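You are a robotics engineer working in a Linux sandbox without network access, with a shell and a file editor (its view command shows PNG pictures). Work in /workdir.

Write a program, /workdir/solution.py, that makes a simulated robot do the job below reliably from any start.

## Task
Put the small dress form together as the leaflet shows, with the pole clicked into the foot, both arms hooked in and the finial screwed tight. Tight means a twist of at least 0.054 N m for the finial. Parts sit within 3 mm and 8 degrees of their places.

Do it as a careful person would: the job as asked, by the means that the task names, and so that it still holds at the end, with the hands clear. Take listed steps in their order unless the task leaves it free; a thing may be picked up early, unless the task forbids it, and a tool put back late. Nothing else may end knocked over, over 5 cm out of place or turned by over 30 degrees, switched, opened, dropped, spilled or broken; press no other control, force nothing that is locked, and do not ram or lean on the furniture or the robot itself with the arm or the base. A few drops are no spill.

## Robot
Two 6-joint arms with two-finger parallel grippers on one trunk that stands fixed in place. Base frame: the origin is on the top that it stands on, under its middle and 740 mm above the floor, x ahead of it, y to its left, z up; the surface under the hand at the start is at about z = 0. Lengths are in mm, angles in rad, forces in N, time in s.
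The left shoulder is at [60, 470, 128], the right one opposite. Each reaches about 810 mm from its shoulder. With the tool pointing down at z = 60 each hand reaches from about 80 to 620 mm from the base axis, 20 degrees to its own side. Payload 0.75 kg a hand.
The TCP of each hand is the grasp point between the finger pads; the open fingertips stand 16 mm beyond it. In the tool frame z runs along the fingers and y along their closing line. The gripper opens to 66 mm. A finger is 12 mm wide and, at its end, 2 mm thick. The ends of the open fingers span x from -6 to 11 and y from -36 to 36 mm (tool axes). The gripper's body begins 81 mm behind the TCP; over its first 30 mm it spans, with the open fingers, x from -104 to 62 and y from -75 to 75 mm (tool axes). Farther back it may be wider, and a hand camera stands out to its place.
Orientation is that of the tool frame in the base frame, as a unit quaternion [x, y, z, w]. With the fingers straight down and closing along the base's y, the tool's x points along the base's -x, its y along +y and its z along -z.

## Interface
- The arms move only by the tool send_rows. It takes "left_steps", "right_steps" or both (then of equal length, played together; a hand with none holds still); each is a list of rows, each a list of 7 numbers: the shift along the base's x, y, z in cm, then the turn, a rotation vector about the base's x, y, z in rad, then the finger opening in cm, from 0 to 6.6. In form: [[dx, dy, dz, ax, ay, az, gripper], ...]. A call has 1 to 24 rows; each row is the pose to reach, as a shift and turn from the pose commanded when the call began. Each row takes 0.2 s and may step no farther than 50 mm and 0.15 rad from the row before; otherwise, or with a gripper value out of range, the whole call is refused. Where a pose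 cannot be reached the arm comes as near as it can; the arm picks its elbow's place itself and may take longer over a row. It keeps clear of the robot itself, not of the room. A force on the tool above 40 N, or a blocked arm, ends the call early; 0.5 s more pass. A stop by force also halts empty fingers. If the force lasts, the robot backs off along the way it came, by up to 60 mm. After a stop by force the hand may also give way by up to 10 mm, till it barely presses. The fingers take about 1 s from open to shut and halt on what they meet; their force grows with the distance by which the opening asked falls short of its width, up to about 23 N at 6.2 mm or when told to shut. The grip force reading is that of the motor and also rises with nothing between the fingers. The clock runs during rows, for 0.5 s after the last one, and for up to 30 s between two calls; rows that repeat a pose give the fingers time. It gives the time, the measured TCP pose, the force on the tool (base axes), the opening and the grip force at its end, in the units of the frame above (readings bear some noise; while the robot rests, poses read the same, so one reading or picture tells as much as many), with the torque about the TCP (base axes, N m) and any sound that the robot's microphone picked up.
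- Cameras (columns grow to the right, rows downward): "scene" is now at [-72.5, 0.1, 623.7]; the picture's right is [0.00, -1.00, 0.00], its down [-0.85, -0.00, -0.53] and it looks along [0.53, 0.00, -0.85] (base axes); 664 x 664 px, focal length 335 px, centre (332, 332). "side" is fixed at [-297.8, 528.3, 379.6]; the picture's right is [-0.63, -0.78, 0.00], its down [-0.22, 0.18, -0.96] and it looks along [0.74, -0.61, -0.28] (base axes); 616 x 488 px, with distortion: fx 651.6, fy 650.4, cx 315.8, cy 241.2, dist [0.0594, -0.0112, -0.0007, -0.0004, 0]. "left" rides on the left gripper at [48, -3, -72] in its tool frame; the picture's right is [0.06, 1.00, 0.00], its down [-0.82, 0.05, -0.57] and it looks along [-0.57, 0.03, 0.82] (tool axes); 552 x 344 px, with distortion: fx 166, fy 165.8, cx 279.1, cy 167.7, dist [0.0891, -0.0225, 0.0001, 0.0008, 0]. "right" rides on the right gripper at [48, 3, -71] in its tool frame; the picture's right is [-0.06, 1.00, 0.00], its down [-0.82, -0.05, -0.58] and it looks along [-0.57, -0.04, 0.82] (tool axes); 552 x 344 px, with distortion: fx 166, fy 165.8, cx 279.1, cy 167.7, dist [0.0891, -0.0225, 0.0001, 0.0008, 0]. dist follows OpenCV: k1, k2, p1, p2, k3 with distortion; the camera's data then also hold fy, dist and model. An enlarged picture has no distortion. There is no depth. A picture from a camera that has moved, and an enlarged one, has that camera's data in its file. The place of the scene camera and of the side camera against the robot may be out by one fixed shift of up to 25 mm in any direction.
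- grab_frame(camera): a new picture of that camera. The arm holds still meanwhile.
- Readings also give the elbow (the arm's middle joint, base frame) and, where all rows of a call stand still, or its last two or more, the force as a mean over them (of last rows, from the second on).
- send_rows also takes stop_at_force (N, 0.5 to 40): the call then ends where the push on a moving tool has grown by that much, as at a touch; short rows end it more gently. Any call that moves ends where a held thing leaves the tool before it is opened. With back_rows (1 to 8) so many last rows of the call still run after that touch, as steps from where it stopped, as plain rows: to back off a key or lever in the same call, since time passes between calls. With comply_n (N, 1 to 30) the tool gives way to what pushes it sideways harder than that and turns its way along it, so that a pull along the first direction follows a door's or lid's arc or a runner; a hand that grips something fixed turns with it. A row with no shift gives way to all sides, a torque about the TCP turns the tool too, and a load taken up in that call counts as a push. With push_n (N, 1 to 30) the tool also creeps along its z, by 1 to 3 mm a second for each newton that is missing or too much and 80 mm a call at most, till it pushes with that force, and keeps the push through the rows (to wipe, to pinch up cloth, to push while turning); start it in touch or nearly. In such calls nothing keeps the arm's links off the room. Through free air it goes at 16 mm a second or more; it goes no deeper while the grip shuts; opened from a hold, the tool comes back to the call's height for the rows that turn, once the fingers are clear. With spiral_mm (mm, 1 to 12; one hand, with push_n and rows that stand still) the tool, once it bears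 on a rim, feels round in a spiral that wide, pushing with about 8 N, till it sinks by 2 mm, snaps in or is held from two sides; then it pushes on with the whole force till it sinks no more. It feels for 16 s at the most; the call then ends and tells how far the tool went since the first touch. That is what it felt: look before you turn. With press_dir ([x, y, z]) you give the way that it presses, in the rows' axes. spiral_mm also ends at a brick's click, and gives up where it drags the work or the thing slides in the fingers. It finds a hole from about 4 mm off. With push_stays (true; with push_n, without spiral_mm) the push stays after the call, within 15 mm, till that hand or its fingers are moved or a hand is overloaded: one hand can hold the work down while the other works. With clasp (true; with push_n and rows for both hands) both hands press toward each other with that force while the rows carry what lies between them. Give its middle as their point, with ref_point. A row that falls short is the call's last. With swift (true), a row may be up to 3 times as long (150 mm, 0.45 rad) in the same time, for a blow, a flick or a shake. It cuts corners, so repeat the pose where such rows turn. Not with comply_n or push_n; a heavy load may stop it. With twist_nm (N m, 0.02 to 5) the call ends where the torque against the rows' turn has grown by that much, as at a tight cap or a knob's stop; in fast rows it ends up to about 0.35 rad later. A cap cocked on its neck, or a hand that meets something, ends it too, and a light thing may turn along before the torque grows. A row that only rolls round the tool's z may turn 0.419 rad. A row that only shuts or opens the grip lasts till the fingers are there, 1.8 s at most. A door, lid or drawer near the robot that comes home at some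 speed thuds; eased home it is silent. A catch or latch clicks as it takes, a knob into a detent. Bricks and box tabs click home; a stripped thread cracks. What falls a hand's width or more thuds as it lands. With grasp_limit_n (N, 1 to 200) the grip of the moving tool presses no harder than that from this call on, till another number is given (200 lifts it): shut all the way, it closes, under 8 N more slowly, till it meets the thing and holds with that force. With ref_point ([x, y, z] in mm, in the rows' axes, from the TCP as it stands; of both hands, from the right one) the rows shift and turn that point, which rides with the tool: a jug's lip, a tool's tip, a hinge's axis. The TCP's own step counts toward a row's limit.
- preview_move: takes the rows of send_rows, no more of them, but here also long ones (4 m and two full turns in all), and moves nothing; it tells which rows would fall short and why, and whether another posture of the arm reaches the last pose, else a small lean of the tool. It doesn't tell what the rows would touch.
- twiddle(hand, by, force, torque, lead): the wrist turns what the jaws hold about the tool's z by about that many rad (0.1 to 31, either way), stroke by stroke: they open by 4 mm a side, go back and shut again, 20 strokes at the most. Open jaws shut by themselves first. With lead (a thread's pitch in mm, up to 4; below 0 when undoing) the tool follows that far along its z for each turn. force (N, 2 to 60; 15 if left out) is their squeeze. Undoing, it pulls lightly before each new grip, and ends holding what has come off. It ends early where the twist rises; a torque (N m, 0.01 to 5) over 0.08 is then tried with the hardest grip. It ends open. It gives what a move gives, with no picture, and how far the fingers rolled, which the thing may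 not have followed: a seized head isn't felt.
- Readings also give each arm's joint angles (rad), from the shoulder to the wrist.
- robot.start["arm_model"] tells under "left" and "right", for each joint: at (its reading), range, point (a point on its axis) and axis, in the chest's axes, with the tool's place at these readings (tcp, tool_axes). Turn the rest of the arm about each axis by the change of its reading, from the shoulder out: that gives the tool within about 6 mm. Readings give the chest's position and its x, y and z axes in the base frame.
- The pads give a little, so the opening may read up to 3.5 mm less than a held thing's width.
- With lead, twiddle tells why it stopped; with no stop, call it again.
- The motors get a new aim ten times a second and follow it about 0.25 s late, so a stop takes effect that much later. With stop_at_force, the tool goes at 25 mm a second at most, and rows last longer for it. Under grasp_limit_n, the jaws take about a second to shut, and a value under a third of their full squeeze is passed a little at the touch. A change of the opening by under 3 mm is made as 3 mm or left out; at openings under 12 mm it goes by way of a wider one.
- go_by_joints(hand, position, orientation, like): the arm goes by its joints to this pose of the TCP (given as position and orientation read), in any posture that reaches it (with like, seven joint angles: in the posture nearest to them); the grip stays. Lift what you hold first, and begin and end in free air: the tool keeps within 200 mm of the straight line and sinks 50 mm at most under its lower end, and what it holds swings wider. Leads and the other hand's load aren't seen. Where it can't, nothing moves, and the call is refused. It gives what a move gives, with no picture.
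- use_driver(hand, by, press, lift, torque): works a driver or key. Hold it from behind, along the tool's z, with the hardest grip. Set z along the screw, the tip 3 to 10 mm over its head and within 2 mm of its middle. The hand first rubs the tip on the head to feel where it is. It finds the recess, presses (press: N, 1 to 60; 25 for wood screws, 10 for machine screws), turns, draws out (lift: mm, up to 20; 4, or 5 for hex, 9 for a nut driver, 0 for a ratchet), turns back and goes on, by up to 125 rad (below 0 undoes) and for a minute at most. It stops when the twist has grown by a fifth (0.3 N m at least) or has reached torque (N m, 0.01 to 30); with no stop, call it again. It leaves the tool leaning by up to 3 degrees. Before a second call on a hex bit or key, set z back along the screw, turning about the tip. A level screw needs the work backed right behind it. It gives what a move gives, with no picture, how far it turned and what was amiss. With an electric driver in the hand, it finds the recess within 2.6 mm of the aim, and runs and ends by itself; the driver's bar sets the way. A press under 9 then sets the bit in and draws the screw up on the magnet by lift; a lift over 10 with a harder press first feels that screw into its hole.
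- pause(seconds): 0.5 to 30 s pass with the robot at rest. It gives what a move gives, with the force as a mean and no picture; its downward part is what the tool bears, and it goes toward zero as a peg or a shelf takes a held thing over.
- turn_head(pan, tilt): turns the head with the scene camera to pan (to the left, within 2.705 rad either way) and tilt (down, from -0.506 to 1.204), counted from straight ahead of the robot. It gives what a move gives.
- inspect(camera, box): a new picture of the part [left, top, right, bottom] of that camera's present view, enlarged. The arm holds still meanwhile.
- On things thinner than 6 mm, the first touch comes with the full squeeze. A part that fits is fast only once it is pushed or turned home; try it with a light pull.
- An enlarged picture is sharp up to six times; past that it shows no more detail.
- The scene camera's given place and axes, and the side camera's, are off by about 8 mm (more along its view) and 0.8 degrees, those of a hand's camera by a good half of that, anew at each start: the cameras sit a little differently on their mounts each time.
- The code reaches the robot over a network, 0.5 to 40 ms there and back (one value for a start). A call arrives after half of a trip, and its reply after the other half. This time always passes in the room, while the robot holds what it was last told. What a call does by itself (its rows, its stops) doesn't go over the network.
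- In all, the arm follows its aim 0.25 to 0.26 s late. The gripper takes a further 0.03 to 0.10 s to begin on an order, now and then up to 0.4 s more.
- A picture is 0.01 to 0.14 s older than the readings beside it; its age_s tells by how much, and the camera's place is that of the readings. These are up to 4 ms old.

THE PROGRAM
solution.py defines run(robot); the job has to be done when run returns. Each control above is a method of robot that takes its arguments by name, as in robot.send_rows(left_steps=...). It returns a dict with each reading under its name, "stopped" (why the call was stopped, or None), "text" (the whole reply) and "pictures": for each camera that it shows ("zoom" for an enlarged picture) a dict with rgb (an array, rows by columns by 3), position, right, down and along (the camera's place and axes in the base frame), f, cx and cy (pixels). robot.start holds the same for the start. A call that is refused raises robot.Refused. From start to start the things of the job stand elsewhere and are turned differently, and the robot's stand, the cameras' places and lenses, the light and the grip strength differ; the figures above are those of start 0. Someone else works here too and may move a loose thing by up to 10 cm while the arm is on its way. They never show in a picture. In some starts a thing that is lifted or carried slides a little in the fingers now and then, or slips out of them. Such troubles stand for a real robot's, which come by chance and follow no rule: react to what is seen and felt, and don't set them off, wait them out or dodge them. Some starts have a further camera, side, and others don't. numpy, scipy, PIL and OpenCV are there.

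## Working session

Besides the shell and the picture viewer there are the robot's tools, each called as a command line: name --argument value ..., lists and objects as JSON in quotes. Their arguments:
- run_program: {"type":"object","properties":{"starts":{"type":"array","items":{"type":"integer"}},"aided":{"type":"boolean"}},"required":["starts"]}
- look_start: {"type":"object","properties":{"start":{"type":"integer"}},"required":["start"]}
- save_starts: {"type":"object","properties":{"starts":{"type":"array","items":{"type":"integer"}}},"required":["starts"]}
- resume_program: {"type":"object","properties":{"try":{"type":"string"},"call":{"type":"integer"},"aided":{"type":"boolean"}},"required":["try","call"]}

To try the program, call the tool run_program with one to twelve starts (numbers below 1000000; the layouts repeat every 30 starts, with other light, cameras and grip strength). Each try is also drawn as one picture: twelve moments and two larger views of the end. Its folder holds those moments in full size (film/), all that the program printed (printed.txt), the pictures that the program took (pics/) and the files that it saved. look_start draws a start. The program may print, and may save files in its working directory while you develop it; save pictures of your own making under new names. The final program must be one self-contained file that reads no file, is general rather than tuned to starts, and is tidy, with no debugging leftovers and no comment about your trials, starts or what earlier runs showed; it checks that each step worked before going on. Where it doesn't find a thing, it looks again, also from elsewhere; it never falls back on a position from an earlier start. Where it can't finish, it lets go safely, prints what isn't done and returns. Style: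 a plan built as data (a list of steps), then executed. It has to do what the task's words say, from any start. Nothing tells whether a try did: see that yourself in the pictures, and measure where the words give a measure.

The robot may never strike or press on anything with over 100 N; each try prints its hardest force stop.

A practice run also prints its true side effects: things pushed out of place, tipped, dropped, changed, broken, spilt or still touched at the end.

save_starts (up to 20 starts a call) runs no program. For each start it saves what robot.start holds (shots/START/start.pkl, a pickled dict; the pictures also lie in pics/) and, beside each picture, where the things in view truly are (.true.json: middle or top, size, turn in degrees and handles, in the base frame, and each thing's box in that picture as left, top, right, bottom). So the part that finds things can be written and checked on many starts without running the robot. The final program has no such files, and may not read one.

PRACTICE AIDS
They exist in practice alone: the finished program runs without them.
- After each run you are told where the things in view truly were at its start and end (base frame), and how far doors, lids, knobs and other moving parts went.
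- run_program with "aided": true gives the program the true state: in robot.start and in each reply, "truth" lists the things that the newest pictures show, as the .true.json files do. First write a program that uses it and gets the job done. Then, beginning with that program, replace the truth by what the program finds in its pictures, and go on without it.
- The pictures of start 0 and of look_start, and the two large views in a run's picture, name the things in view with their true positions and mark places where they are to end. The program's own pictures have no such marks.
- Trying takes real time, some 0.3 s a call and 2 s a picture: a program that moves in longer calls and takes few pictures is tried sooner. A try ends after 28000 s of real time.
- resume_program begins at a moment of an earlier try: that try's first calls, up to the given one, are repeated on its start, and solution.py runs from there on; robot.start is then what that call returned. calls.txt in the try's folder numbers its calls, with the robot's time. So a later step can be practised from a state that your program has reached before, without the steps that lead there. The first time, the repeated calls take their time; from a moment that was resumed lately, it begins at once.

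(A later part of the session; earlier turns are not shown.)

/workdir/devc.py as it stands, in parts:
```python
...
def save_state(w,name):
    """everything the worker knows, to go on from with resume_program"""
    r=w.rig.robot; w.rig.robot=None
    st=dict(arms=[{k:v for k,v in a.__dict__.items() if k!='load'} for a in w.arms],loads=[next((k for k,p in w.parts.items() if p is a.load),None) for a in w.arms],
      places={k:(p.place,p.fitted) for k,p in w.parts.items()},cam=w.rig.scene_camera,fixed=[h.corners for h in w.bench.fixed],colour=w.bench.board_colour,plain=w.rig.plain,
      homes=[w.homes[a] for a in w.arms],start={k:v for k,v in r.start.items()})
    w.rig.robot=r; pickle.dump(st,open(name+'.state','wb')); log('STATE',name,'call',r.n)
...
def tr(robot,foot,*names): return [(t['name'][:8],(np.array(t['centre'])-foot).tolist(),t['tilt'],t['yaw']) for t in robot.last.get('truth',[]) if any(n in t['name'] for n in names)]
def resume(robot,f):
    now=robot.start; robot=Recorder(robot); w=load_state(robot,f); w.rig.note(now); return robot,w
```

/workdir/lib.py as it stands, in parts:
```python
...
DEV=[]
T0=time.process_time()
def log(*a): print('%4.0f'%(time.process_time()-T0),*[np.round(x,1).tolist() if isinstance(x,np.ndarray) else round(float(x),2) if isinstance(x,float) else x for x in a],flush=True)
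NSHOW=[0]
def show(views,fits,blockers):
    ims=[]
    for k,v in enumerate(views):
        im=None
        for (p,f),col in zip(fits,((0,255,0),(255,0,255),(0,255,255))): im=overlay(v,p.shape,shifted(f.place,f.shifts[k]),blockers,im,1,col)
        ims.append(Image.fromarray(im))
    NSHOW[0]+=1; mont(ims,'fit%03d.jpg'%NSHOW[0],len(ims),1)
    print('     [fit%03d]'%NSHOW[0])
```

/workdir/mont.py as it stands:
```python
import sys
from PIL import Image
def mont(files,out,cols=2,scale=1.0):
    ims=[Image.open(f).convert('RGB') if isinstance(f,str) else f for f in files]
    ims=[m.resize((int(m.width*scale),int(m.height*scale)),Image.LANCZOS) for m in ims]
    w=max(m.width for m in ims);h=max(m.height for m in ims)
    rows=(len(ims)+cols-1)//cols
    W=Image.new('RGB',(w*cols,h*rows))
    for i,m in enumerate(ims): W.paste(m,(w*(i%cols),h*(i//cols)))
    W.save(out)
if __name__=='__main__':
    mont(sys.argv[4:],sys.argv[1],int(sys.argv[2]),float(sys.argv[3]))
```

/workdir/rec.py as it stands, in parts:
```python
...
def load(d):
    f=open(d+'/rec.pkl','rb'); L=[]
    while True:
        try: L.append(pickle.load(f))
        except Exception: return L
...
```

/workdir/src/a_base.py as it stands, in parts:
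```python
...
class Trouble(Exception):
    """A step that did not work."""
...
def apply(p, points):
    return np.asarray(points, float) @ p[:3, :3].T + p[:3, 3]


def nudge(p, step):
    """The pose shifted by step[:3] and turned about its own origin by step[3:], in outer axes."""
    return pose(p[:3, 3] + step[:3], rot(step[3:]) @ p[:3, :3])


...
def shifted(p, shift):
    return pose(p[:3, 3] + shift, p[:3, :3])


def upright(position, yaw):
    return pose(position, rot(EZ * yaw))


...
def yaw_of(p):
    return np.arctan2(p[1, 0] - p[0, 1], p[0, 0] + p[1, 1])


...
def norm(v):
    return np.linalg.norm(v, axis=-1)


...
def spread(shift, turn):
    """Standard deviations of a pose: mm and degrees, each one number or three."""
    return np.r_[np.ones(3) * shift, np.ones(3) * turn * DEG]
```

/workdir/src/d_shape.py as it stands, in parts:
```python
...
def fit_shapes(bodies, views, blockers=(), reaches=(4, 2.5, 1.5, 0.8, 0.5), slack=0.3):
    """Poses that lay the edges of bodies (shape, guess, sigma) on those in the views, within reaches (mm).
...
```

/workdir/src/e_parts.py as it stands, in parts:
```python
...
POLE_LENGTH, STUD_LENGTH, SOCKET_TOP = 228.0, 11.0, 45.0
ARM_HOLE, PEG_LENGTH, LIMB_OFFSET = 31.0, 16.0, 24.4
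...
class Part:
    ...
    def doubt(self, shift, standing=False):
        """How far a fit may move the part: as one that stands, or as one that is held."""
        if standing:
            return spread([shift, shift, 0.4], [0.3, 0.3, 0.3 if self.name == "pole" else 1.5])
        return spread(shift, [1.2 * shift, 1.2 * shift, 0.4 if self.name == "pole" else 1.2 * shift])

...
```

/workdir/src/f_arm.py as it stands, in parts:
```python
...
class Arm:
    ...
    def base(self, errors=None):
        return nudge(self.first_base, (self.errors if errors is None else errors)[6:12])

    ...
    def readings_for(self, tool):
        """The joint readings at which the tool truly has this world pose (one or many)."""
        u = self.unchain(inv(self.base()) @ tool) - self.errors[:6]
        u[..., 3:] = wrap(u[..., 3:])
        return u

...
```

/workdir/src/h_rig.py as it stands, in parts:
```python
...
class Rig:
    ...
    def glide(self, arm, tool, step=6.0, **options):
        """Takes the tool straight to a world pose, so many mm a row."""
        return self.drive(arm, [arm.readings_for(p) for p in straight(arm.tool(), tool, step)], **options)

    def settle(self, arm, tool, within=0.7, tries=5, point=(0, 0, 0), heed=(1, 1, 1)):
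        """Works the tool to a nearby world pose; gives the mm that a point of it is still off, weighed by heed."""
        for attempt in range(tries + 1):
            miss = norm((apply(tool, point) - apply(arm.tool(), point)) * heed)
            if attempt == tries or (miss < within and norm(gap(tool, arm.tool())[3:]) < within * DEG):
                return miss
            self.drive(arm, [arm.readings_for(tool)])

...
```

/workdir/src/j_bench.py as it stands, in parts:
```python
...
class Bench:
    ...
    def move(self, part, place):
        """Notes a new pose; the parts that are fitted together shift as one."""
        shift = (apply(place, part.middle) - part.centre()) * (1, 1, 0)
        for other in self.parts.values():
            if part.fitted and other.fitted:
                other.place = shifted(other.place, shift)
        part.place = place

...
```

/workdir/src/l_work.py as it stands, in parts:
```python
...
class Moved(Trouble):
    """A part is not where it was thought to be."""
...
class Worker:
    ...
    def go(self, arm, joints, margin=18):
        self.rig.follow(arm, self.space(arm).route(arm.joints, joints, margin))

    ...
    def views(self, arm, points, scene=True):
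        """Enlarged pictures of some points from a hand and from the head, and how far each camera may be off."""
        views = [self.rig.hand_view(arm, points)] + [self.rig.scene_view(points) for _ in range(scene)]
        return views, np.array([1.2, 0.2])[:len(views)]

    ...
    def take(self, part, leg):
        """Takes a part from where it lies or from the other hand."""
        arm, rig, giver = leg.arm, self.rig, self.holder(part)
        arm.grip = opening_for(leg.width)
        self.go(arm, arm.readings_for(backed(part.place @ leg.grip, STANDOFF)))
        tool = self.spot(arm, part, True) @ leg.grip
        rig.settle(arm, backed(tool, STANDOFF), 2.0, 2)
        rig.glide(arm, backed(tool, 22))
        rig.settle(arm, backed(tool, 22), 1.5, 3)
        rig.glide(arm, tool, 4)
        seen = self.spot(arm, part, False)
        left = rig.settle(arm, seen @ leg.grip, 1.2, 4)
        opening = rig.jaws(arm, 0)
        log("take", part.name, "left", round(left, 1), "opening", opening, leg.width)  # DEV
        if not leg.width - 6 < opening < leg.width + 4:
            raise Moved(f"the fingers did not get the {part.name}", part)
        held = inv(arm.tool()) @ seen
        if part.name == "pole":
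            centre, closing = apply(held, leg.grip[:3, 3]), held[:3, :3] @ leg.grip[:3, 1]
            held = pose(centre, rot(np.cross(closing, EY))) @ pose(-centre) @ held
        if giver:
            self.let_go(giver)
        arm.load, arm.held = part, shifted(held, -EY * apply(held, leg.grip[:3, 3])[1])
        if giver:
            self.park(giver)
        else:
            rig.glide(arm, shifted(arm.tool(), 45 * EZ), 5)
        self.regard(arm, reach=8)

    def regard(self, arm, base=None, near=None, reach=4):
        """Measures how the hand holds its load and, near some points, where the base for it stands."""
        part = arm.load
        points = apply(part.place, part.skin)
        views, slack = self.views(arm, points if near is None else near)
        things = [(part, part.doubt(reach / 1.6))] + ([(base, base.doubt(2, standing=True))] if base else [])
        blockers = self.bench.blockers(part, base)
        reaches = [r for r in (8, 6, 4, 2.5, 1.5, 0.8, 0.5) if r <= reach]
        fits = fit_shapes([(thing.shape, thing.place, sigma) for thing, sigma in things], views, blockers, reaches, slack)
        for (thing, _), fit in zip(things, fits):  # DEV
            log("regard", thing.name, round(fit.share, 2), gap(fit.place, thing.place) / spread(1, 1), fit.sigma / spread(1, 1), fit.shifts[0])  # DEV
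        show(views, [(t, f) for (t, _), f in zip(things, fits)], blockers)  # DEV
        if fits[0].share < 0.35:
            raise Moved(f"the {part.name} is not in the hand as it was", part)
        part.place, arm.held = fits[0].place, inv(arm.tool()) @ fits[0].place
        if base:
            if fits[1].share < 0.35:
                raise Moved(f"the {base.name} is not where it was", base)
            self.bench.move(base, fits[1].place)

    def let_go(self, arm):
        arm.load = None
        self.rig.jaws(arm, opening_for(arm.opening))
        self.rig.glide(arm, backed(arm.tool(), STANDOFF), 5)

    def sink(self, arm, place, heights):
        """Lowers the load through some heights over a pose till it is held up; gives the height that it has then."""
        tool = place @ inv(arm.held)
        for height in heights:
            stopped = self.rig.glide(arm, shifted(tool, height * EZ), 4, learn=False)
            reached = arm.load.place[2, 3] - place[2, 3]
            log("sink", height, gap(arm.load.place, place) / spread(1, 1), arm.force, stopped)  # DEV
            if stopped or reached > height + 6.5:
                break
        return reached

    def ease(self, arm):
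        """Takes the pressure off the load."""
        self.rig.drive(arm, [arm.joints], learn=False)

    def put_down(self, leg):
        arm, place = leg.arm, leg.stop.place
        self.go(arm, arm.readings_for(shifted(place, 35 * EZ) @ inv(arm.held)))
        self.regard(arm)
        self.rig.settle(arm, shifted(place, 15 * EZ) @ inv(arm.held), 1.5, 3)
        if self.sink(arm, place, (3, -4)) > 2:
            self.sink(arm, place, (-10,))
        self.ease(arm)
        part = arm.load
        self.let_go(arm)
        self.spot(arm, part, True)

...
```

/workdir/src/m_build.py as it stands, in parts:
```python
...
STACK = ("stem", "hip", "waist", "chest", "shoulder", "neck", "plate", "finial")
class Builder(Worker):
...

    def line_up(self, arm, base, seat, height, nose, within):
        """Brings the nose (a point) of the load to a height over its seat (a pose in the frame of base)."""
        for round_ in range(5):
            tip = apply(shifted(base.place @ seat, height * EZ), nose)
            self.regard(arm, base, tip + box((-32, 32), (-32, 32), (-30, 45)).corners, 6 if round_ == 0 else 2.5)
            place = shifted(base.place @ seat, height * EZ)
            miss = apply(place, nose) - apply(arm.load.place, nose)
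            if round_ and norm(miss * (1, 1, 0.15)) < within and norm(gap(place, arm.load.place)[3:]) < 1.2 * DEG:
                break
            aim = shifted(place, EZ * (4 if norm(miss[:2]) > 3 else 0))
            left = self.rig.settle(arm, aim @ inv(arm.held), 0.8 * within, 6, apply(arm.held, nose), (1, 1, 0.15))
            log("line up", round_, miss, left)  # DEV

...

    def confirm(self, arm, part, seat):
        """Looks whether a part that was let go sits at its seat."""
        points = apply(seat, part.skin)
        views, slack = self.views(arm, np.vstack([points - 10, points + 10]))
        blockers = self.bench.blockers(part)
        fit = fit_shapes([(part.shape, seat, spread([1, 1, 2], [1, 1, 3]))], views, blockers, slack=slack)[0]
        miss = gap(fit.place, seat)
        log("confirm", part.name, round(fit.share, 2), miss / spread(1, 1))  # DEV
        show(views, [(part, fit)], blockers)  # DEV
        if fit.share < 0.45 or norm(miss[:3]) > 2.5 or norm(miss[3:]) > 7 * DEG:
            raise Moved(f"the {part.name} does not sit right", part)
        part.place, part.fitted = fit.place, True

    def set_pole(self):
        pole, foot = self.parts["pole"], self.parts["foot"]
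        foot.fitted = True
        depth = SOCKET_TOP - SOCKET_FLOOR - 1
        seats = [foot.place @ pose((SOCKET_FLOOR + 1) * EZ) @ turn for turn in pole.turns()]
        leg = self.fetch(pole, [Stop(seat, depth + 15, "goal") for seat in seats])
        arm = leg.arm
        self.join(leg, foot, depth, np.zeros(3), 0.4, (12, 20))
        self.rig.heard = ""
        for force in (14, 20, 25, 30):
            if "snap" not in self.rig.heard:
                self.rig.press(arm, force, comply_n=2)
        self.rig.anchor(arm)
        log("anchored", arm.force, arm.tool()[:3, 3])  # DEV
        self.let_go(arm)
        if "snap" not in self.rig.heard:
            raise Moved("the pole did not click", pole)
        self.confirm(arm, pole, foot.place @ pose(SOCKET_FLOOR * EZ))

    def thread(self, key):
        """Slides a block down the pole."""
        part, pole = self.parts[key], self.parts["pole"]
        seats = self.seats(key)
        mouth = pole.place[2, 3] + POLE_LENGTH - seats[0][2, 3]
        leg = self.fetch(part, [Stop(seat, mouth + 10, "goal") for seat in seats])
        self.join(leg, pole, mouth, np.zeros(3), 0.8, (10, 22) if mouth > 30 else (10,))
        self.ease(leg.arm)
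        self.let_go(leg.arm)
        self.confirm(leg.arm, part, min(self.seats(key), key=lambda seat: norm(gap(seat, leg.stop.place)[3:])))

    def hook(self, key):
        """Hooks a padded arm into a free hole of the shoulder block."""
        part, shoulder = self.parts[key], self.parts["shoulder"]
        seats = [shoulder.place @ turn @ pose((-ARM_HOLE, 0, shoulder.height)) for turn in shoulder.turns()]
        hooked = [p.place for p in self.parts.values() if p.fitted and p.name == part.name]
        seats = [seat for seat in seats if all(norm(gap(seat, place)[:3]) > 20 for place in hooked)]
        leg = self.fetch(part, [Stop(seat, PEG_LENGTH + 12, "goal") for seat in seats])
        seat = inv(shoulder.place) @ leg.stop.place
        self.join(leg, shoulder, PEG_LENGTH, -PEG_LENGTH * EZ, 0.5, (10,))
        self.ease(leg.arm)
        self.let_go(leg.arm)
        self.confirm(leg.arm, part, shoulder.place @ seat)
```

View /workdir/m1.png

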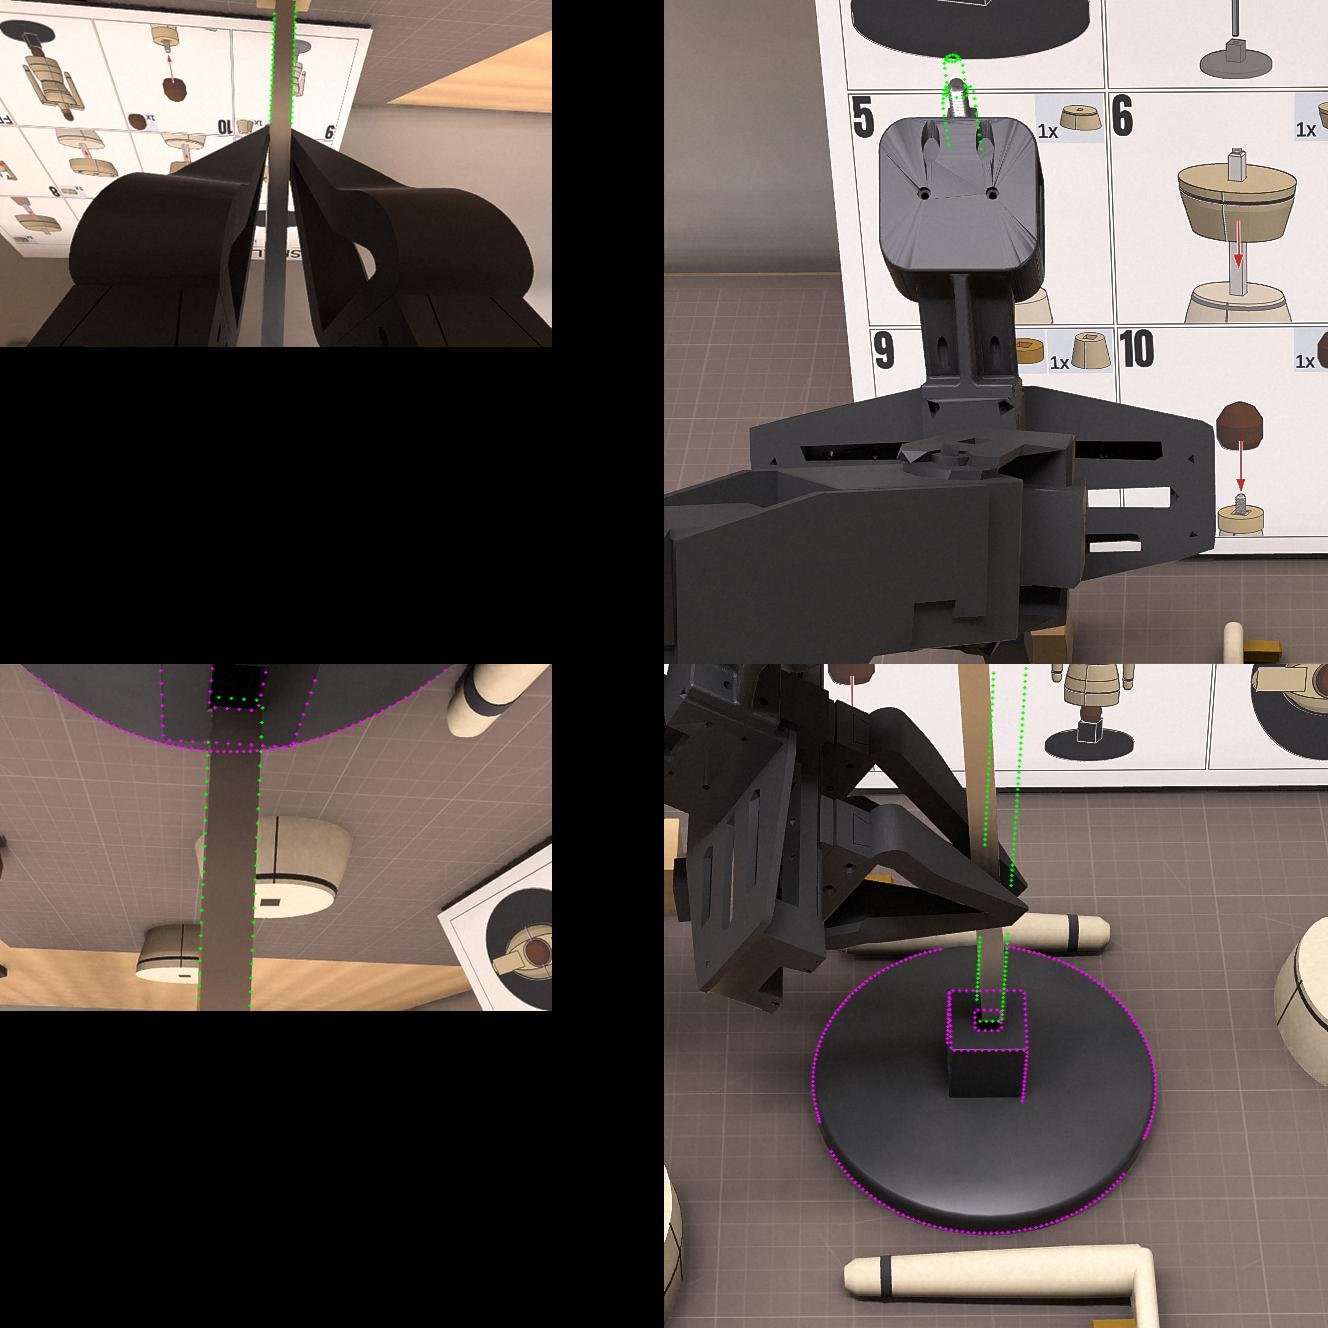

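```bash
cd /workdir && python - <<'EOF'
s=open('src/l_work.py').read()
a=s.index('    def regard(self'); b=s.index('    def let_go(')
s=s[:a]+'''    def regard(self, arm, base=None, near=None, wide=True):
        """Measures how the hand holds its load and, near some points, where the base for it stands."""
        part, tool = arm.load, arm.tool()
        points = apply(part.place, part.skin)
        views, slack = self.views(arm, np.vstack([points - 8, points + 8]) if near is None else near)
        blockers = self.bench.blockers(part, base)

        def fitted(slip, reaches):
            bodies = [(part.shape, nudge(tool, slip) @ arm.held, part.doubt(2.5))]
            bodies += [(base.shape, base.place, base.doubt(2, standing=True))] if base else []
            return fit_shapes(bodies, views, blockers, reaches, slack)

        fits = fitted(np.zeros(6), (4, 2.5, 1.5, 0.8, 0.5)[0 if wide else 1:])
        for swings, slides in (((-6, -3, 3, 6), (0,)), ((-18, -13, -9, -5, 0, 5, 9, 13, 18), (0, -6, 6, -12))):
            if fits[0].share < (0.85 if wide and len(slides) == 1 else 0.6):
                slips = [np.r_[slide * EZ, swing * DEG * tool[:3, 1]] for swing in swings for slide in slides]
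                others = [fitted(slip, (4, 2.5, 1.5, 0.8, 0.5)) for slip in slips]
                fits = max([fits] + others, key=lambda some: some[0].share + 0.04 * (some is fits))
        for thing, fit in zip((part, base), fits):  # DEV
            log("regard", thing.name, round(fit.share, 2), gap(fit.place, thing.place) / spread(1, 1), fit.shifts[0])  # DEV
        show(views, list(zip((part, base), fits)), blockers)  # DEV
        if fits[0].share < 0.4:
            raise Moved(f"the {part.name} is not in the hand as it was", part)
        part.place, arm.held = fits[0].place, inv(tool) @ fits[0].place
        if base:
            if fits[1].share < 0.4:
                raise Moved(f"the {base.name} is not where it was", base)
            self.bench.move(base, fits[1].place)

'''+s[b:]
s=s.replace("self.regard(arm, reach=8)","self.regard(arm)")
a=s.index('    def sink(self'); b=s.index('    def ease(')
s=s[:a]+'''    def sink(self, arm, place, goal, step, lag, steer=0.0):
        """Lowers the load in steps to a height over a pose, or till it lags too far; gives the height it has then.

        Steer is the share of the sideways error that each step makes up for.
        """
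        height = reached = arm.load.place[2, 3] - place[2, 3]
        bias = np.zeros(6)
        while reached > goal and reached - height < lag:
            height = max(height - step, min(height - 3, goal - 5))
            stopped = self.rig.glide(arm, nudge(place, bias + np.r_[height * EZ, 0, 0, 0]) @ inv(arm.held), 4, learn=False)
            miss = gap(place, arm.load.place)
            bias, reached = bias + steer * miss * (1, 1, 0, 1, 1, 1), -miss[2]
            log("sink", round(height), -miss / spread(1, 1), arm.force, stopped or "")  # DEV
            if stopped:
                break
        return reached

'''+s[b:]
s=s.replace('''        if self.sink(arm, place, (3, -4)) > 2:
            self.sink(arm, place, (-10,))
''','''        self.sink(arm, place, -1, 6, 9)
''')
s=s.replace("np.array([1.2, 0.2])","np.array([1.2, 0.3])")
open('src/l_work.py','w').write(s)

s=open('src/e_parts.py').read()
s=s.replace("return spread([shift, shift, 0.4], [0.3, 0.3, 0.3 if","return spread([shift, shift, 0.1], [0.1, 0.1, 0.3 if")
open('src/e_parts.py','w').write(s)

s=open('src/m_build.py').read()
a=s.index('    def line_up(self'); b=s.index('    def confirm(')
s=s[:a]+'''    def line_up(self, arm, base, seat, height, nose, wide):
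        """Brings the nose (a point) of the load to a height over its seat (a pose in the frame of base)."""
        for round_ in range(4):
            tip = apply(shifted(base.place @ seat, height * EZ), nose)
            self.regard(arm, base, tip + box((-32, 32), (-32, 32), (-30, 45)).corners, wide and not round_)
            place = shifted(base.place @ seat, height * EZ)
            miss = apply(place, nose) - apply(arm.load.place, nose)
            if norm(miss * (1, 1, 0.2)) < 1.0 and norm(gap(place, arm.load.place)[3:]) < 1.2 * DEG:
                break
            aim = shifted(place, EZ * (4 if wide and norm(miss[:2]) > 3 else 0))
            left = self.rig.settle(arm, aim @ inv(arm.held), 0.6, 6, apply(arm.held, nose), (1, 1, 0.15))
            log("line up", round_, miss, left)  # DEV

    def join(self, leg, base, mouth, narrows, nose=np.zeros(3)):
        """Lowers the load to its seat; it meets base at the height mouth, and fits closely from narrows on."""
        arm, random = leg.arm, np.random.default_rng(0)
        seat = inv(base.place) @ leg.stop.place
        self.go(arm, arm.readings_for(shifted(leg.stop.place, (mouth + 16) * EZ) @ inv(arm.held)))
        hover = mouth + 6
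        for attempt in range(10):
            self.line_up(arm, base, seat, hover, nose, hover > mouth)
            aside = np.r_[random.normal(0, 0.1 * min(attempt, 6), 2), 0]
            height = self.sink(arm, shifted(base.place @ seat, aside), narrows - 5, 3, 11, 0.5)
            if height < narrows - 4:
                for _ in range(3):
                    if height > 3:
                        self.ease(arm)
                        height = self.sink(arm, base.place @ seat, 1.5, 12 if height < 30 else 20, 13)
                if height < 7:
                    return
            hover = (narrows if height < mouth - 6 else mouth) + 6
            self.ease(arm)
            self.rig.glide(arm, shifted(arm.tool(), (hover + 1 - height) * EZ), 4)
        raise Trouble(f"the {arm.load.name} does not go in")

'''+s[b:]
s=s.replace("self.join(leg, foot, depth, np.zeros(3), 0.4, (12, 20))","self.join(leg, foot, depth, depth)")
s=s.replace("self.join(leg, pole, mouth, np.zeros(3), 0.8, (10, 22) if mouth > 30 else (10,))","self.join(leg, pole, mouth, mouth - STUD_LENGTH)")
s=s.replace("self.join(leg, shoulder, PEG_LENGTH, -PEG_LENGTH * EZ, 0.5, (10,))","self.join(leg, shoulder, PEG_LENGTH, PEG_LENGTH, -PEG_LENGTH * EZ)")
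s=s.replace('''        part.place, part.fitted = fit.place, True''','''        part.place, part.fitted = upright((*fit.place[:2, 3], seat[2, 3]), yaw_of(fit.place)), True''')
open('src/m_build.py','w').write(s)
s=open('lib.py').read()
s=s.replace("    print('     [fit%03d]'%NSHOW[0])","    print('[f%d]'%NSHOW[0],end='')")
s=s.replace("print('%4.0f'%(time.process_time()-T0),","print(")
open('lib.py','w').write(s)
EOF
cat > exp9.py <<'EOF'
exec(open('/workdir/lib.py').read()); exec(open('/workdir/devc.py').read())
def run(robot):
    robot,w=resume(robot,'016_start0/ready'); foot=np.array((380,-40,0))
    w.set_pole(); log(tr(robot,foot,'pole','foot')); save_state(w,'pole')
    for k in STACK[:5]:
        w.thread(k); log(tr(robot,foot,k,'foot')); save_state(w,k)
    for k in ('first arm','second arm'):
        w.hook(k); log(tr(robot,foot,'padded','foot')); save_state(w,k[:3])
    for k in STACK[5:7]:
        w.thread(k); log(tr(robot,foot,k,'foot')); save_state(w,k)
    print('\n'*3+' '*3000)
EOF
cp exp9.py solution.py; python - <<'EOF'
import pickle,numpy as np
st=pickle.load(open('/workdir/runs/016_start0/ready.state','rb')); print({k:np.round(v[0][:3,3]).tolist() for k,v in st['places'].items()})
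EOF
```

```text
{'foot': [1.0, -0.0, 9.0], 'pole': [105.0, 135.0, 9.0], 'first arm': [98.0, 50.0, 19.0], 'second arm': [-114.0, -50.0, 21.0], 'finial': [38.0, 155.0, 9.0], 'stem': [-116.0, -147.0, 9.0], 'hip': [-81.0, 141.0, 10.0], 'waist': [35.0, -145.0, 9.0], 'chest': [-6.0, -285.0, 9.0], 'shoulder': [47.0, 304.0, 9.0], 'neck': [-232.0, -63.0, 0.0], 'plate': [-122.0, 312.0, 9.0]}
```

resume_program --try "016_start0" --call 72 --aided true

```text
start 0: the program crashed; ended at 494 s after 259 calls; force stops 0; side effects: form shoulders is still touched; picture: runs/023_start0/film.png
truly, at the start (base frame, mm): wooden stem middle [264.0, -187.0, 24.0], turned -42.0 degrees; hip block middle [299.0, 101.0, 28.0], turned -6.0 degrees; waist block middle [415.0, -185.0, 23.0], turned -173.0 degrees; chest block middle [374.0, -325.0, 26.0], turned -173.0 degrees; shoulder block middle [427.0, 264.0, 23.0], turned -36.0 degrees; neck block middle [147.0, -103.0, 11.0], turned -35.0 degrees; neck plate middle [258.0, 272.0, 14.0], turned -148.0 degrees; padded arm middle [280.0, -42.0, 17.0], turned 0.0 degrees; padded arm middle [466.0, -38.0, 17.0], turned -180.0 degrees; square pole middle [485.0, 95.0, 123.0], turned -90.0 degrees; finial middle [418.0, 115.0, 22.0], turned -101.0 degrees; dress form foot middle [380.0, -40.0, 32.0], turned -90.0 degrees; brown project board middle [470.0, -40.0, 19.0], turned -90.0 degrees; leaflet middle [634.0, -40.0, 142.0], turned -90.0 degrees
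truly, at the end (base frame, mm): wooden stem middle [380.0, -40.0, 69.0], turned 89.0 degrees; hip block middle [380.0, -40.0, 103.0], turned -90.0 degrees; waist block middle [380.0, -40.0, 136.0], turned -91.0 degrees; chest block middle [380.0, -40.0, 166.0], turned -90.0 degrees; shoulder block middle [309.0, 121.0, 23.0], turned 46.0 degrees; neck block middle [147.0, -103.0, 11.0], turned -35.0 degrees; neck plate middle [258.0, 272.0, 14.0], turned -148.0 degrees; padded arm middle [280.0, -42.0, 17.0], turned 0.0 degrees; padded arm middle [466.0, -38.0, 17.0], turned -180.0 degrees; square pole middle [380.0, -40.0, 138.0], turned 180.0 degrees; finial middle [418.0, 115.0, 22.0], turned -101.0 degrees; dress form foot middle [380.0, -40.0, 32.0], turned -90.0 degrees; brown project board middle [470.0, -40.0, 19.0], turned -90.0 degrees; leaflet middle [634.0, -40.0, 142.0], turned -90.0 degrees
4, 6.5] 
sink 46 [0.1, -0.3, 47.2, 0.3, -0.0, -0.1] [2.8, 3.2, 7.0] 
sink 26 [0.1, 0.1, 27.1, 0.2, -0.0, -0.2] [4.2, 1.3, 7.1] 
sink 6 [0.2, 0.1, 6.7, -0.0, -0.0, -0.2] [4.5, 1.6, 6.8] 
sink -4 [0.6, 0.5, 1.9, 0.3, -0.0, -0.3] [1.6, -0.5, 9.0] 
sink -6 [0.7, 0.8, 1.8, 0.8, 0.1, -0.4] [4.4, -0.8, 12.4] 
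sink -10 [0.8, 1.3, 1.7, 1.3, -0.0, -0.5] [3.4, -3.0, 14.5] 
sink -12 [0.9, 1.4, 1.7, 1.4, -0.0, -0.6] [6.4, -1.6, 18.2] 
confirm chest block 0.7 [-0.4, 0.6, 2.0, 0.0, 0.1, -0.3]
[f30][('chest bl', [0.0, 0.0, 166.0], 0, -90.0), ('dress fo', [0.0, 0.0, 32.0], 0, -90.0)]
STATE chest call 218
plan shoulder block [('left', 'lying', np.float64(56.0), [0.0, 0.0, -1.0])]
spot shoulder block 0.97 [0.0, -0.1, 0.0, -0.2, 0.1, -0.1] [0.1, -0.1, 0.1]
[f31]spot shoulder block 0.96 [0.1, -0.1, -0.0, 0.1, -0.1, -0.0] [0.2, -0.1, -0.2]
[f32]take shoulder block left 0.5 opening 50.2 56.0
regard shoulder block 0.91 [-0.3, 0.0, 0.5, 0.0, -0.0, -0.0] [0.4, 0.0, -0.3]
[f33]regard shoulder block 0.95 [-0.2, 0.3, 0.2, -0.1, -0.1, -0.0] [0.3, 0.1, -0.5]
[f34]sink 9 [-0.2, 0.6, 8.9, -0.1, -0.1, 0.0] [0.2, -2.7, 4.6] 
sink 3 [-0.1, 0.9, 4.3, -0.0, -0.1, 0.2] [1.6, -1.4, 4.6] 
sink -3 [-0.5, 1.4, 0.4, -0.1, -0.1, -0.1] [0.0, -0.8, 12.7] 
sink -6 [-0.5, 1.2, 0.4, -0.1, -0.1, -0.2] [-6.2, 8.4, 15.5] 
sink -9 [-0.3, 1.1, 0.7, -0.4, -0.3, -0.0] [-4.4, 7.6, 18.8] 
spot shoulder block 0.93 [-0.1, -0.3, -0.3, 0.4, 0.3, 0.0] [0.0, 0.2, -0.6]
[f35]plan shoulder block [('left', 'goal', np.float64(56.0), [-0.0, -0.82, -0.57])]
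spot shoulder block 0.94 [-0.0, -0.0, 0.1, -0.0, -0.1, -0.0] [0.3, 0.0, 0.2]
[f36]spot shoulder block 0.89 [0.1, 0.1, 0.0, 0.0, 0.1, -0.1] [0.1, 0.1, 0.2]
[f37]take shoulder block left 1.2 opening 49.1 56.0
Traceback (most recent call last):
  File "solution.py", line 6, in run
    w.thread(k); log(tr(robot,foot,k,'foot')); save_state(w,k)
    ~~~~~~~~^^^
  File "/workdir/src/m_build.py", line 89, in thread
    leg = self.fetch(part, [Stop(seat, mouth + 10, "goal") for seat in seats])
  File "/workdir/src/l_work.py", line 200, in fetch
    self.take(part, leg)
    ~~~~~~~~~^^^^^^^^^^^
  File "/workdir/src/l_work.py", line 112, in take
    raise Moved(f"the fingers did not get the {part.name}", part)
<run_path>.Moved: the fingers did not get the shoulder block
```

```bash
cd /workdir && grep -v 'spot\|STATE' runs/023_start0/printed.txt | cut -c1-130 | head -135
```

```text
plan pole [('left', 'goal', np.float64(9.0), [-0.0, -0.82, -0.57])]
[f2]take pole left 0.6 opening 8.3 9.0
regard pole 0.81 [2.7, -0.2, -0.7, -0.5, -2.6, 0.0] [-0.2, -0.1, -0.4]
[f3]regard pole 0.84 [0.8, 1.5, 1.0, 0.2, -0.0, -0.8] [-1.1, -0.8, -0.2]
regard foot 0.92 [0.2, -0.2, -0.1, 0.0, 0.1, -0.2] [-1.1, -0.8, -0.2]
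[f4]line up 0 [-0.3, -1.8, -12.6] 0.5
regard pole 0.84 [0.2, -0.2, -0.2, -0.0, -0.1, 0.1] [-1.2, -0.4, 0.2]
regard foot 0.92 [-0.0, 0.0, -0.1, -0.1, 0.0, 0.1] [-1.2, -0.4, 0.2]
[f5]sink 31 [-0.5, -0.0, 31.9, -0.0, -0.1, 0.0] [2.0, -2.8, 4.7] 
sink 28 [-0.2, 0.6, 28.8, 0.2, 0.1, 0.1] [-5.4, 5.0, 2.8] 
sink 25 [0.7, 0.3, 26.7, -0.0, -0.1, 0.2] [1.5, -1.9, 4.7] 
sink 22 [0.5, -0.8, 24.7, -0.4, -0.2, -0.2] [-1.3, -2.5, 4.1] 
sink 19 [0.5, -0.2, 21.2, -0.1, -0.1, -0.3] [-8.3, 9.2, 1.1] 
sink 9 [0.3, 0.6, 7.9, 0.1, 0.0, 0.1] [-2.0, 2.3, 1.9] 
sink -3 [0.6, -0.2, 1.6, -0.3, -0.1, 0.1] [1.8, -2.1, 7.3] 
sink -6 [0.8, -1.2, 1.5, -0.6, -0.1, 0.3] [1.7, -0.8, 7.8] 
sink -9 [1.1, -2.2, 1.4, -1.1, -0.3, 0.3] [-2.7, 3.8, 8.9] 
press 14 {'comply_n': 2} None None [-0.1, 3.5, 14.9] [0.4, -2.9, 93.8]
press 20 {'comply_n': 2} None snap [1.2, -3.5, 16.1] [-0.1, -7.9, 75.5]
anchored [-1.4, 1.8, 8.1] [-0.1, -8.1, 75.1]
confirm pole 0.89 [-0.1, -0.1, 0.2, 0.1, 0.0, 0.6]
[f6][('square p', [0.0, 0.0, 138.0], 0, 180.0), ('dress fo', [0.0, 0.0, 32.0], 0, -90.0)]
plan wooden stem [('right', 'goal', np.float64(32.0), [0.0, 0.82, -0.57])]
[f8]take wooden stem left 1.1 opening 30.2 32.0
regard wooden stem 0.98 [-0.4, -0.2, 0.0, -0.1, 0.0, -0.2] [-0.1, -0.0, 0.0]
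[f9]regard wooden stem 0.95 [0.5, -0.8, -0.9, 0.2, 0.1, -0.1] [-0.5, 0.8, 0.9]
regard pole 0.87 [0.4, 0.2, 0.0, 0.0, -0.1, -0.2] [-0.5, 0.8, 0.9]
[f10]line up 0 [-0.4, 2.1, -11.1] 0.51
regard wooden stem 0.95 [-0.1, 0.3, 0.3, 0.0, -0.0, 0.1] [-0.3, 0.6, 0.6]
regard pole 0.81 [-0.1, -0.0, 0.0, -0.0, 0.0, -0.1] [-0.3, 0.6, 0.6]
[f11]sink 202 [0.7, -0.3, 201.0, -0.2, 0.1, -0.2] [14.4, 10.4, 6.3] 
sink 199 [-0.4, 0.4, 199.6, -0.1, 0.1, -0.0] [10.8, 8.4, 6.1] 
sink 196 [-0.2, -0.2, 195.9, -0.0, 0.0, 0.1] [9.2, 8.6, 5.6] 
sink 193 [0.2, -0.2, 193.4, 0.0, -0.2, 0.0] [5.7, 5.1, 6.5] 
sink 190 [-0.8, 0.1, 189.0, 0.3, 0.1, 0.0] [5.4, 3.2, 6.8] 
sink 187 [-0.8, -0.4, 188.0, 0.1, 0.0, 0.1] [-4.6, -5.0, 0.7] 
sink 184 [0.1, 0.1, 186.2, 0.2, -0.4, 0.1] [3.4, 0.0, 8.2] 
sink 181 [-0.6, -0.3, 181.5, -0.2, 0.4, -0.2] [3.6, 2.5, 8.0] 
sink 161 [-0.6, -0.5, 162.6, -0.0, 0.2, -0.3] [3.7, 3.3, 7.9] 
sink 141 [-0.4, -0.5, 142.7, -0.1, 0.1, 0.0] [3.1, 1.9, 7.2] 
sink 121 [-0.3, -0.3, 122.8, 0.2, 0.1, -0.3] [3.9, 2.4, 6.7] 
sink 101 [-0.5, -0.4, 102.0, 0.1, 0.0, -0.1] [4.4, 0.9, 6.0] 
sink 81 [-0.0, 0.1, 82.0, 0.0, -0.0, -0.0] [3.0, 2.3, 6.7] 
sink 61 [-0.4, -0.3, 62.2, -0.1, 0.0, -0.3] [1.7, 1.0, 5.0] 
sink 41 [0.4, -0.1, 42.8, 0.1, 0.1, -0.0] [3.4, 2.2, 6.6] 
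sink 21 [0.4, 0.0, 24.0, 0.1, 0.1, -0.0] [3.7, 0.1, 7.8] 
sink 1 [-0.3, -0.2, 1.9, -0.0, 0.1, -0.1] [3.8, 1.6, 6.3] 
sink -4 [-0.2, 0.1, -0.1, 0.2, -0.0, -0.1] [3.9, 0.9, 7.1] 
confirm wooden stem 0.94 [-0.4, 0.5, -0.1, 0.1, -0.1, -0.5]
[f12][('wooden s', [0.0, 0.0, 69.0], 0, 89.0), ('dress fo', [0.0, 0.0, 32.0], 0, -90.0)]
plan hip block [('left', 'goal', np.float64(58.0), [-0.0, -0.82, -0.57])]
[f14]take hip block left 0.8 opening 56.4 58.0
regard hip block 0.95 [0.4, -0.2, 0.3, 0.1, 0.0, 0.2] [-0.2, 0.3, -0.2]
[f15]regard hip block 0.91 [0.0, 0.6, 0.6, -0.3, -0.0, 0.1] [0.2, -0.3, -0.6]
regard pole 0.76 [-1.8, 0.2, -0.1, 0.0, 0.0, -0.2] [0.2, -0.3, -0.6]
[f16]line up 0 [0.4, -2.0, -13.6] 0.31
regard hip block 0.93 [0.1, -0.0, -0.6, 0.1, 0.0, -0.2] [0.1, -0.5, -0.1]
regard pole 0.84 [0.3, -0.1, 0.0, -0.0, 0.0, 0.0] [0.1, -0.5, -0.1]
[f17]sink 172 [0.5, 0.9, 173.5, 0.3, -0.1, -0.0] [4.9, -3.2, 2.1] 
sink 169 [-0.0, -0.3, 168.1, -0.1, 0.3, 0.1] [12.6, -12.1, 5.0] 
sink 166 [0.6, -0.2, 164.4, 0.0, -0.2, -0.1] [12.0, -12.7, 4.6] 
sink 163 [-0.1, -0.7, 164.6, -0.0, -0.3, -0.2] [7.8, -7.2, 2.3] 
sink 160 [-0.0, -0.4, 158.8, 0.1, 0.2, 0.2] [12.5, -13.3, 5.7] 
sink 157 [-0.3, 0.1, 155.2, 0.2, 0.4, 0.2] [11.7, -14.3, 5.2] 
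sink 154 [0.0, -0.5, 151.7, -0.1, 0.1, 0.1] [11.1, -12.1, 3.5] 
sink 132 [0.6, -0.1, 134.0, -0.0, 0.1, 0.0] [2.0, -0.9, 4.6] 
sink 112 [0.5, -0.2, 112.3, 0.2, 0.2, 0.2] [2.1, -1.8, 6.0] 
sink 92 [0.8, -0.6, 94.3, 0.1, 0.1, 0.1] [1.2, 0.2, 7.3] 
sink 72 [0.3, -0.1, 72.8, 0.2, 0.2, -0.1] [2.5, -0.4, 4.9] 
sink 52 [0.9, -0.3, 52.9, -0.0, -0.1, 0.1] [3.7, -0.6, 6.2] 
sink 32 [0.2, 0.1, 32.0, 0.2, 0.1, 0.1] [1.5, -1.8, 5.2] 
sink 12 [0.8, -0.6, 15.3, -0.4, 0.1, 0.1] [0.3, -0.9, 6.5] 
sink -4 [0.9, -0.8, 1.2, -0.4, -0.1, 0.3] [-1.8, 5.5, 8.7] 
confirm hip block 0.92 [0.4, -0.3, 1.2, 0.2, 0.0, 0.3]
[f18][('hip bloc', [0.0, 0.0, 103.0], 0, -90.0), ('dress fo', [0.0, 0.0, 32.0], 0, -90.0)]
plan waist block [('right', 'goal', np.float64(54.0), [0.0, 0.82, -0.57])]
[f20]take waist block left 0.7 opening 49.4 54.0
regard waist block 0.85 [0.6, 0.3, 0.4, 0.1, -0.1, -0.1] [-0.4, -0.8, -0.2]
[f21]regard waist block 0.88 [-0.7, -0.4, 0.4, -0.0, 0.1, 0.4] [1.3, -0.1, -0.6]
regard pole 0.81 [-0.2, 0.0, -0.0, 0.0, -0.0, -0.1] [1.3, -0.1, -0.6]
[f22]line up 0 [0.0, 1.4, -10.8] 0.47
regard waist block 0.87 [0.6, -0.0, -0.4, 0.0, -0.0, 0.0] [0.6, -0.1, -0.2]
regard pole 0.87 [0.5, -0.1, 0.0, -0.0, -0.0, 0.0] [0.6, -0.1, -0.2]
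[f23]sink 133 [0.3, 0.1, 132.7, 0.1, -0.1, -0.2] [2.7, 1.8, 5.3] 
sink 130 [-1.3, -0.5, 128.1, -0.0, 0.4, 0.2] [-3.3, -1.6, 1.8] 
sink 127 [-0.4, -0.5, 127.5, -0.1, 0.1, 0.3] [5.0, 1.9, 5.3] 
sink 124 [-1.3, 1.7, 123.0, 0.1, -0.2, -0.0] [7.1, 5.7, 6.7] 
sink 121 [0.1, -0.8, 120.2, 0.1, 0.1, -0.1] [-2.6, 0.2, 2.4] 
sink 118 [-0.2, -0.1, 118.8, -0.1, -0.1, 0.0] [-10.5, -11.2, -4.3] 
sink 115 [0.7, 0.3, 115.8, 0.2, 0.0, -0.2] [1.0, 3.2, 7.6] 
sink 112 [0.5, 0.5, 113.4, 0.0, 0.1, -0.1] [-0.5, -1.2, 6.1] 
sink 94 [0.3, -0.0, 94.5, -0.0, 0.2, -0.2] [3.7, 2.8, 7.2] 
sink 74 [-0.2, 0.4, 74.3, 0.2, 0.3, -0.2] [4.0, 2.7, 7.2] 
sink 54 [-0.4, -0.2, 55.8, 0.4, 0.0, -0.2] [3.4, 4.1, 6.4] 
sink 34 [0.0, -0.3, 34.2, 0.2, 0.1, -0.3] [4.1, 1.8, 6.9] 
sink 14 [-0.3, -0.5, 14.7, 0.1, 0.1, -0.3] [3.0, 2.9, 6.5] 
sink -4 [-0.0, 0.2, 0.9, 0.5, 0.1, -0.3] [5.5, 1.0, 9.5] 
confirm waist block 0.92 [-0.5, 0.3, 1.2, -0.2, 0.0, -1.0]
[f24][('waist bl', [0.0, 0.0, 136.0], 0, -91.0), ('dress fo', [0.0, 0.0, 32.0], 0, -90.0)]
plan chest block [('right', 'goal', np.float64(56.0), [0.0, 0.82, -0.57])]
[f26]take chest block left 1.0 opening 54.6 56.0
regard chest block 0.71 [1.6, 1.9, 1.0, 0.0, -1.2, 0.4] [-1.8, -2.0, -0.1]
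[f27]regard chest block 0.76 [1.3, 0.3, -1.3, -0.8, 0.1, -1.4] [0.8, -1.9, 0.7]
regard pole 0.89 [-0.4, -0.0, -0.0, 0.0, -0.0, -0.1] [0.8, -1.9, 0.7]
[f28]line up 0 [-1.8, 1.5, -9.1] 0.55
regard chest block 0.76 [-0.1, 0.2, -0.1, -0.1, -0.0, -0.1] [1.1, -2.1, 0.7]
regard pole 0.88 [-0.1, -0.1, -0.0, -0.0, 0.0, 0.0] [1.1, -2.1, 0.7]
[f29]sink 108 [0.4, 0.2, 109.4, 0.1, 0.0, -0.1] [5.5, 3.3, 5.6] 
sink 105 [-1.3, 0.6, 105.3, -0.1, 0.3, -0.1] [9.8, 7.3, 5.8] 
sink 102 [-0.4, 0.5, 101.0, -0.1, -0.3, 0.1] [7.5, 5.8, 6.5] 
sink 99 [1.0, -1.2, 98.9, 0.2, -0.1, 0.1] [3.1, 3.1, 5.7] 
sink 96 [-1.5, 0.2, 95.5, -0.3, 0.2, -0.2] [4.4, 1.2, 6.5] 
sink 93 [-0.1, -0.3, 93.9, -0.0, -0.2, 0.1] [2.8, 2.1, 7.0] 
sink 90 [0.2, -0.5, 91.5, -0.1, -0.2, -0.0] [2.7, 2.3, 7.4] 
sink 87 [-0.0, 0.2, 88.2, 0.2, -0.1, 0.2] [3.8, 2.9, 7.3] 
sink 84 [0.9, -0.5, 85.6, -0.0, 0.1, -0.3] [1.9, 0.4, 5.1] 
sink 66 [-0.3, -0.1, 67.0, 0.0, 0.0, -0.3] [5.1, 2.4, 6.5] 
sink 46 [0.1, -0.3, 47.2, 0.3, -0.0, -0.1] [2.8, 3.2, 7.0] 
sink 26 [0.1, 0.1, 27.1, 0.2, -0.0, -0.2] [4.2, 1.3, 7.1] 
sink 6 [0.2, 0.1, 6.7, -0.0, -0.0, -0.2] [4.5, 1.6, 6.8] 
sink -4 [0.6, 0.5, 1.9, 0.3, -0.0, -0.3] [1.6, -0.5, 9.0] 
sink -6 [0.7, 0.8, 1.8, 0.8, 0.1, -0.4] [4.4, -0.8, 12.4] 
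sink -10 [0.8, 1.3, 1.7, 1.3, -0.0, -0.5] [3.4, -3.0, 14.5] 
sink -12 [0.9, 1.4, 1.7, 1.4, -0.0, -0.6] [6.4, -1.6, 18.2] 
confirm chest block 0.7 [-0.4, 0.6, 2.0, 0.0, 0.1, -0.3]
[f30][('chest bl', [0.0, 0.0, 166.0], 0, -90.0), ('dress fo', [0.0, 0.0, 32.0], 0, -90.0)]
plan shoulder block [('left', 'lying', np.float64(56.0), [0.0, 0.0, -1.0])]
[f32]take shoulder block left 0.5 opening 50.2 56.0
regard shoulder block 0.91 [-0.3, 0.0, 0.5, 0.0, -0.0, -0.0] [0.4, 0.0, -0.3]
[f33]regard shoulder block 0.95 [-0.2, 0.3, 0.2, -0.1, -0.1, -0.0] [0.3, 0.1, -0.5]
[f34]sink 9 [-0.2, 0.6, 8.9, -0.1, -0.1, 0.0] [0.2, -2.7, 4.6] 
sink 3 [-0.1, 0.9, 4.3, -0.0, -0.1, 0.2] [1.6, -1.4, 4.6] 
sink -3 [-0.5, 1.4, 0.4, -0.1, -0.1, -0.1] [0.0, -0.8, 12.7] 
sink -6 [-0.5, 1.2, 0.4, -0.1, -0.1, -0.2] [-6.2, 8.4, 15.5] 
sink -9 [-0.3, 1.1, 0.7, -0.4, -0.3, -0.0] [-4.4, 7.6, 18.8] 
```

```bash
cd /workdir && python mont.py m1.png 1 0.8 runs/023_start0/fit027.jpg runs/023_start0/fit029.jpg
```

```text
(no output)
```

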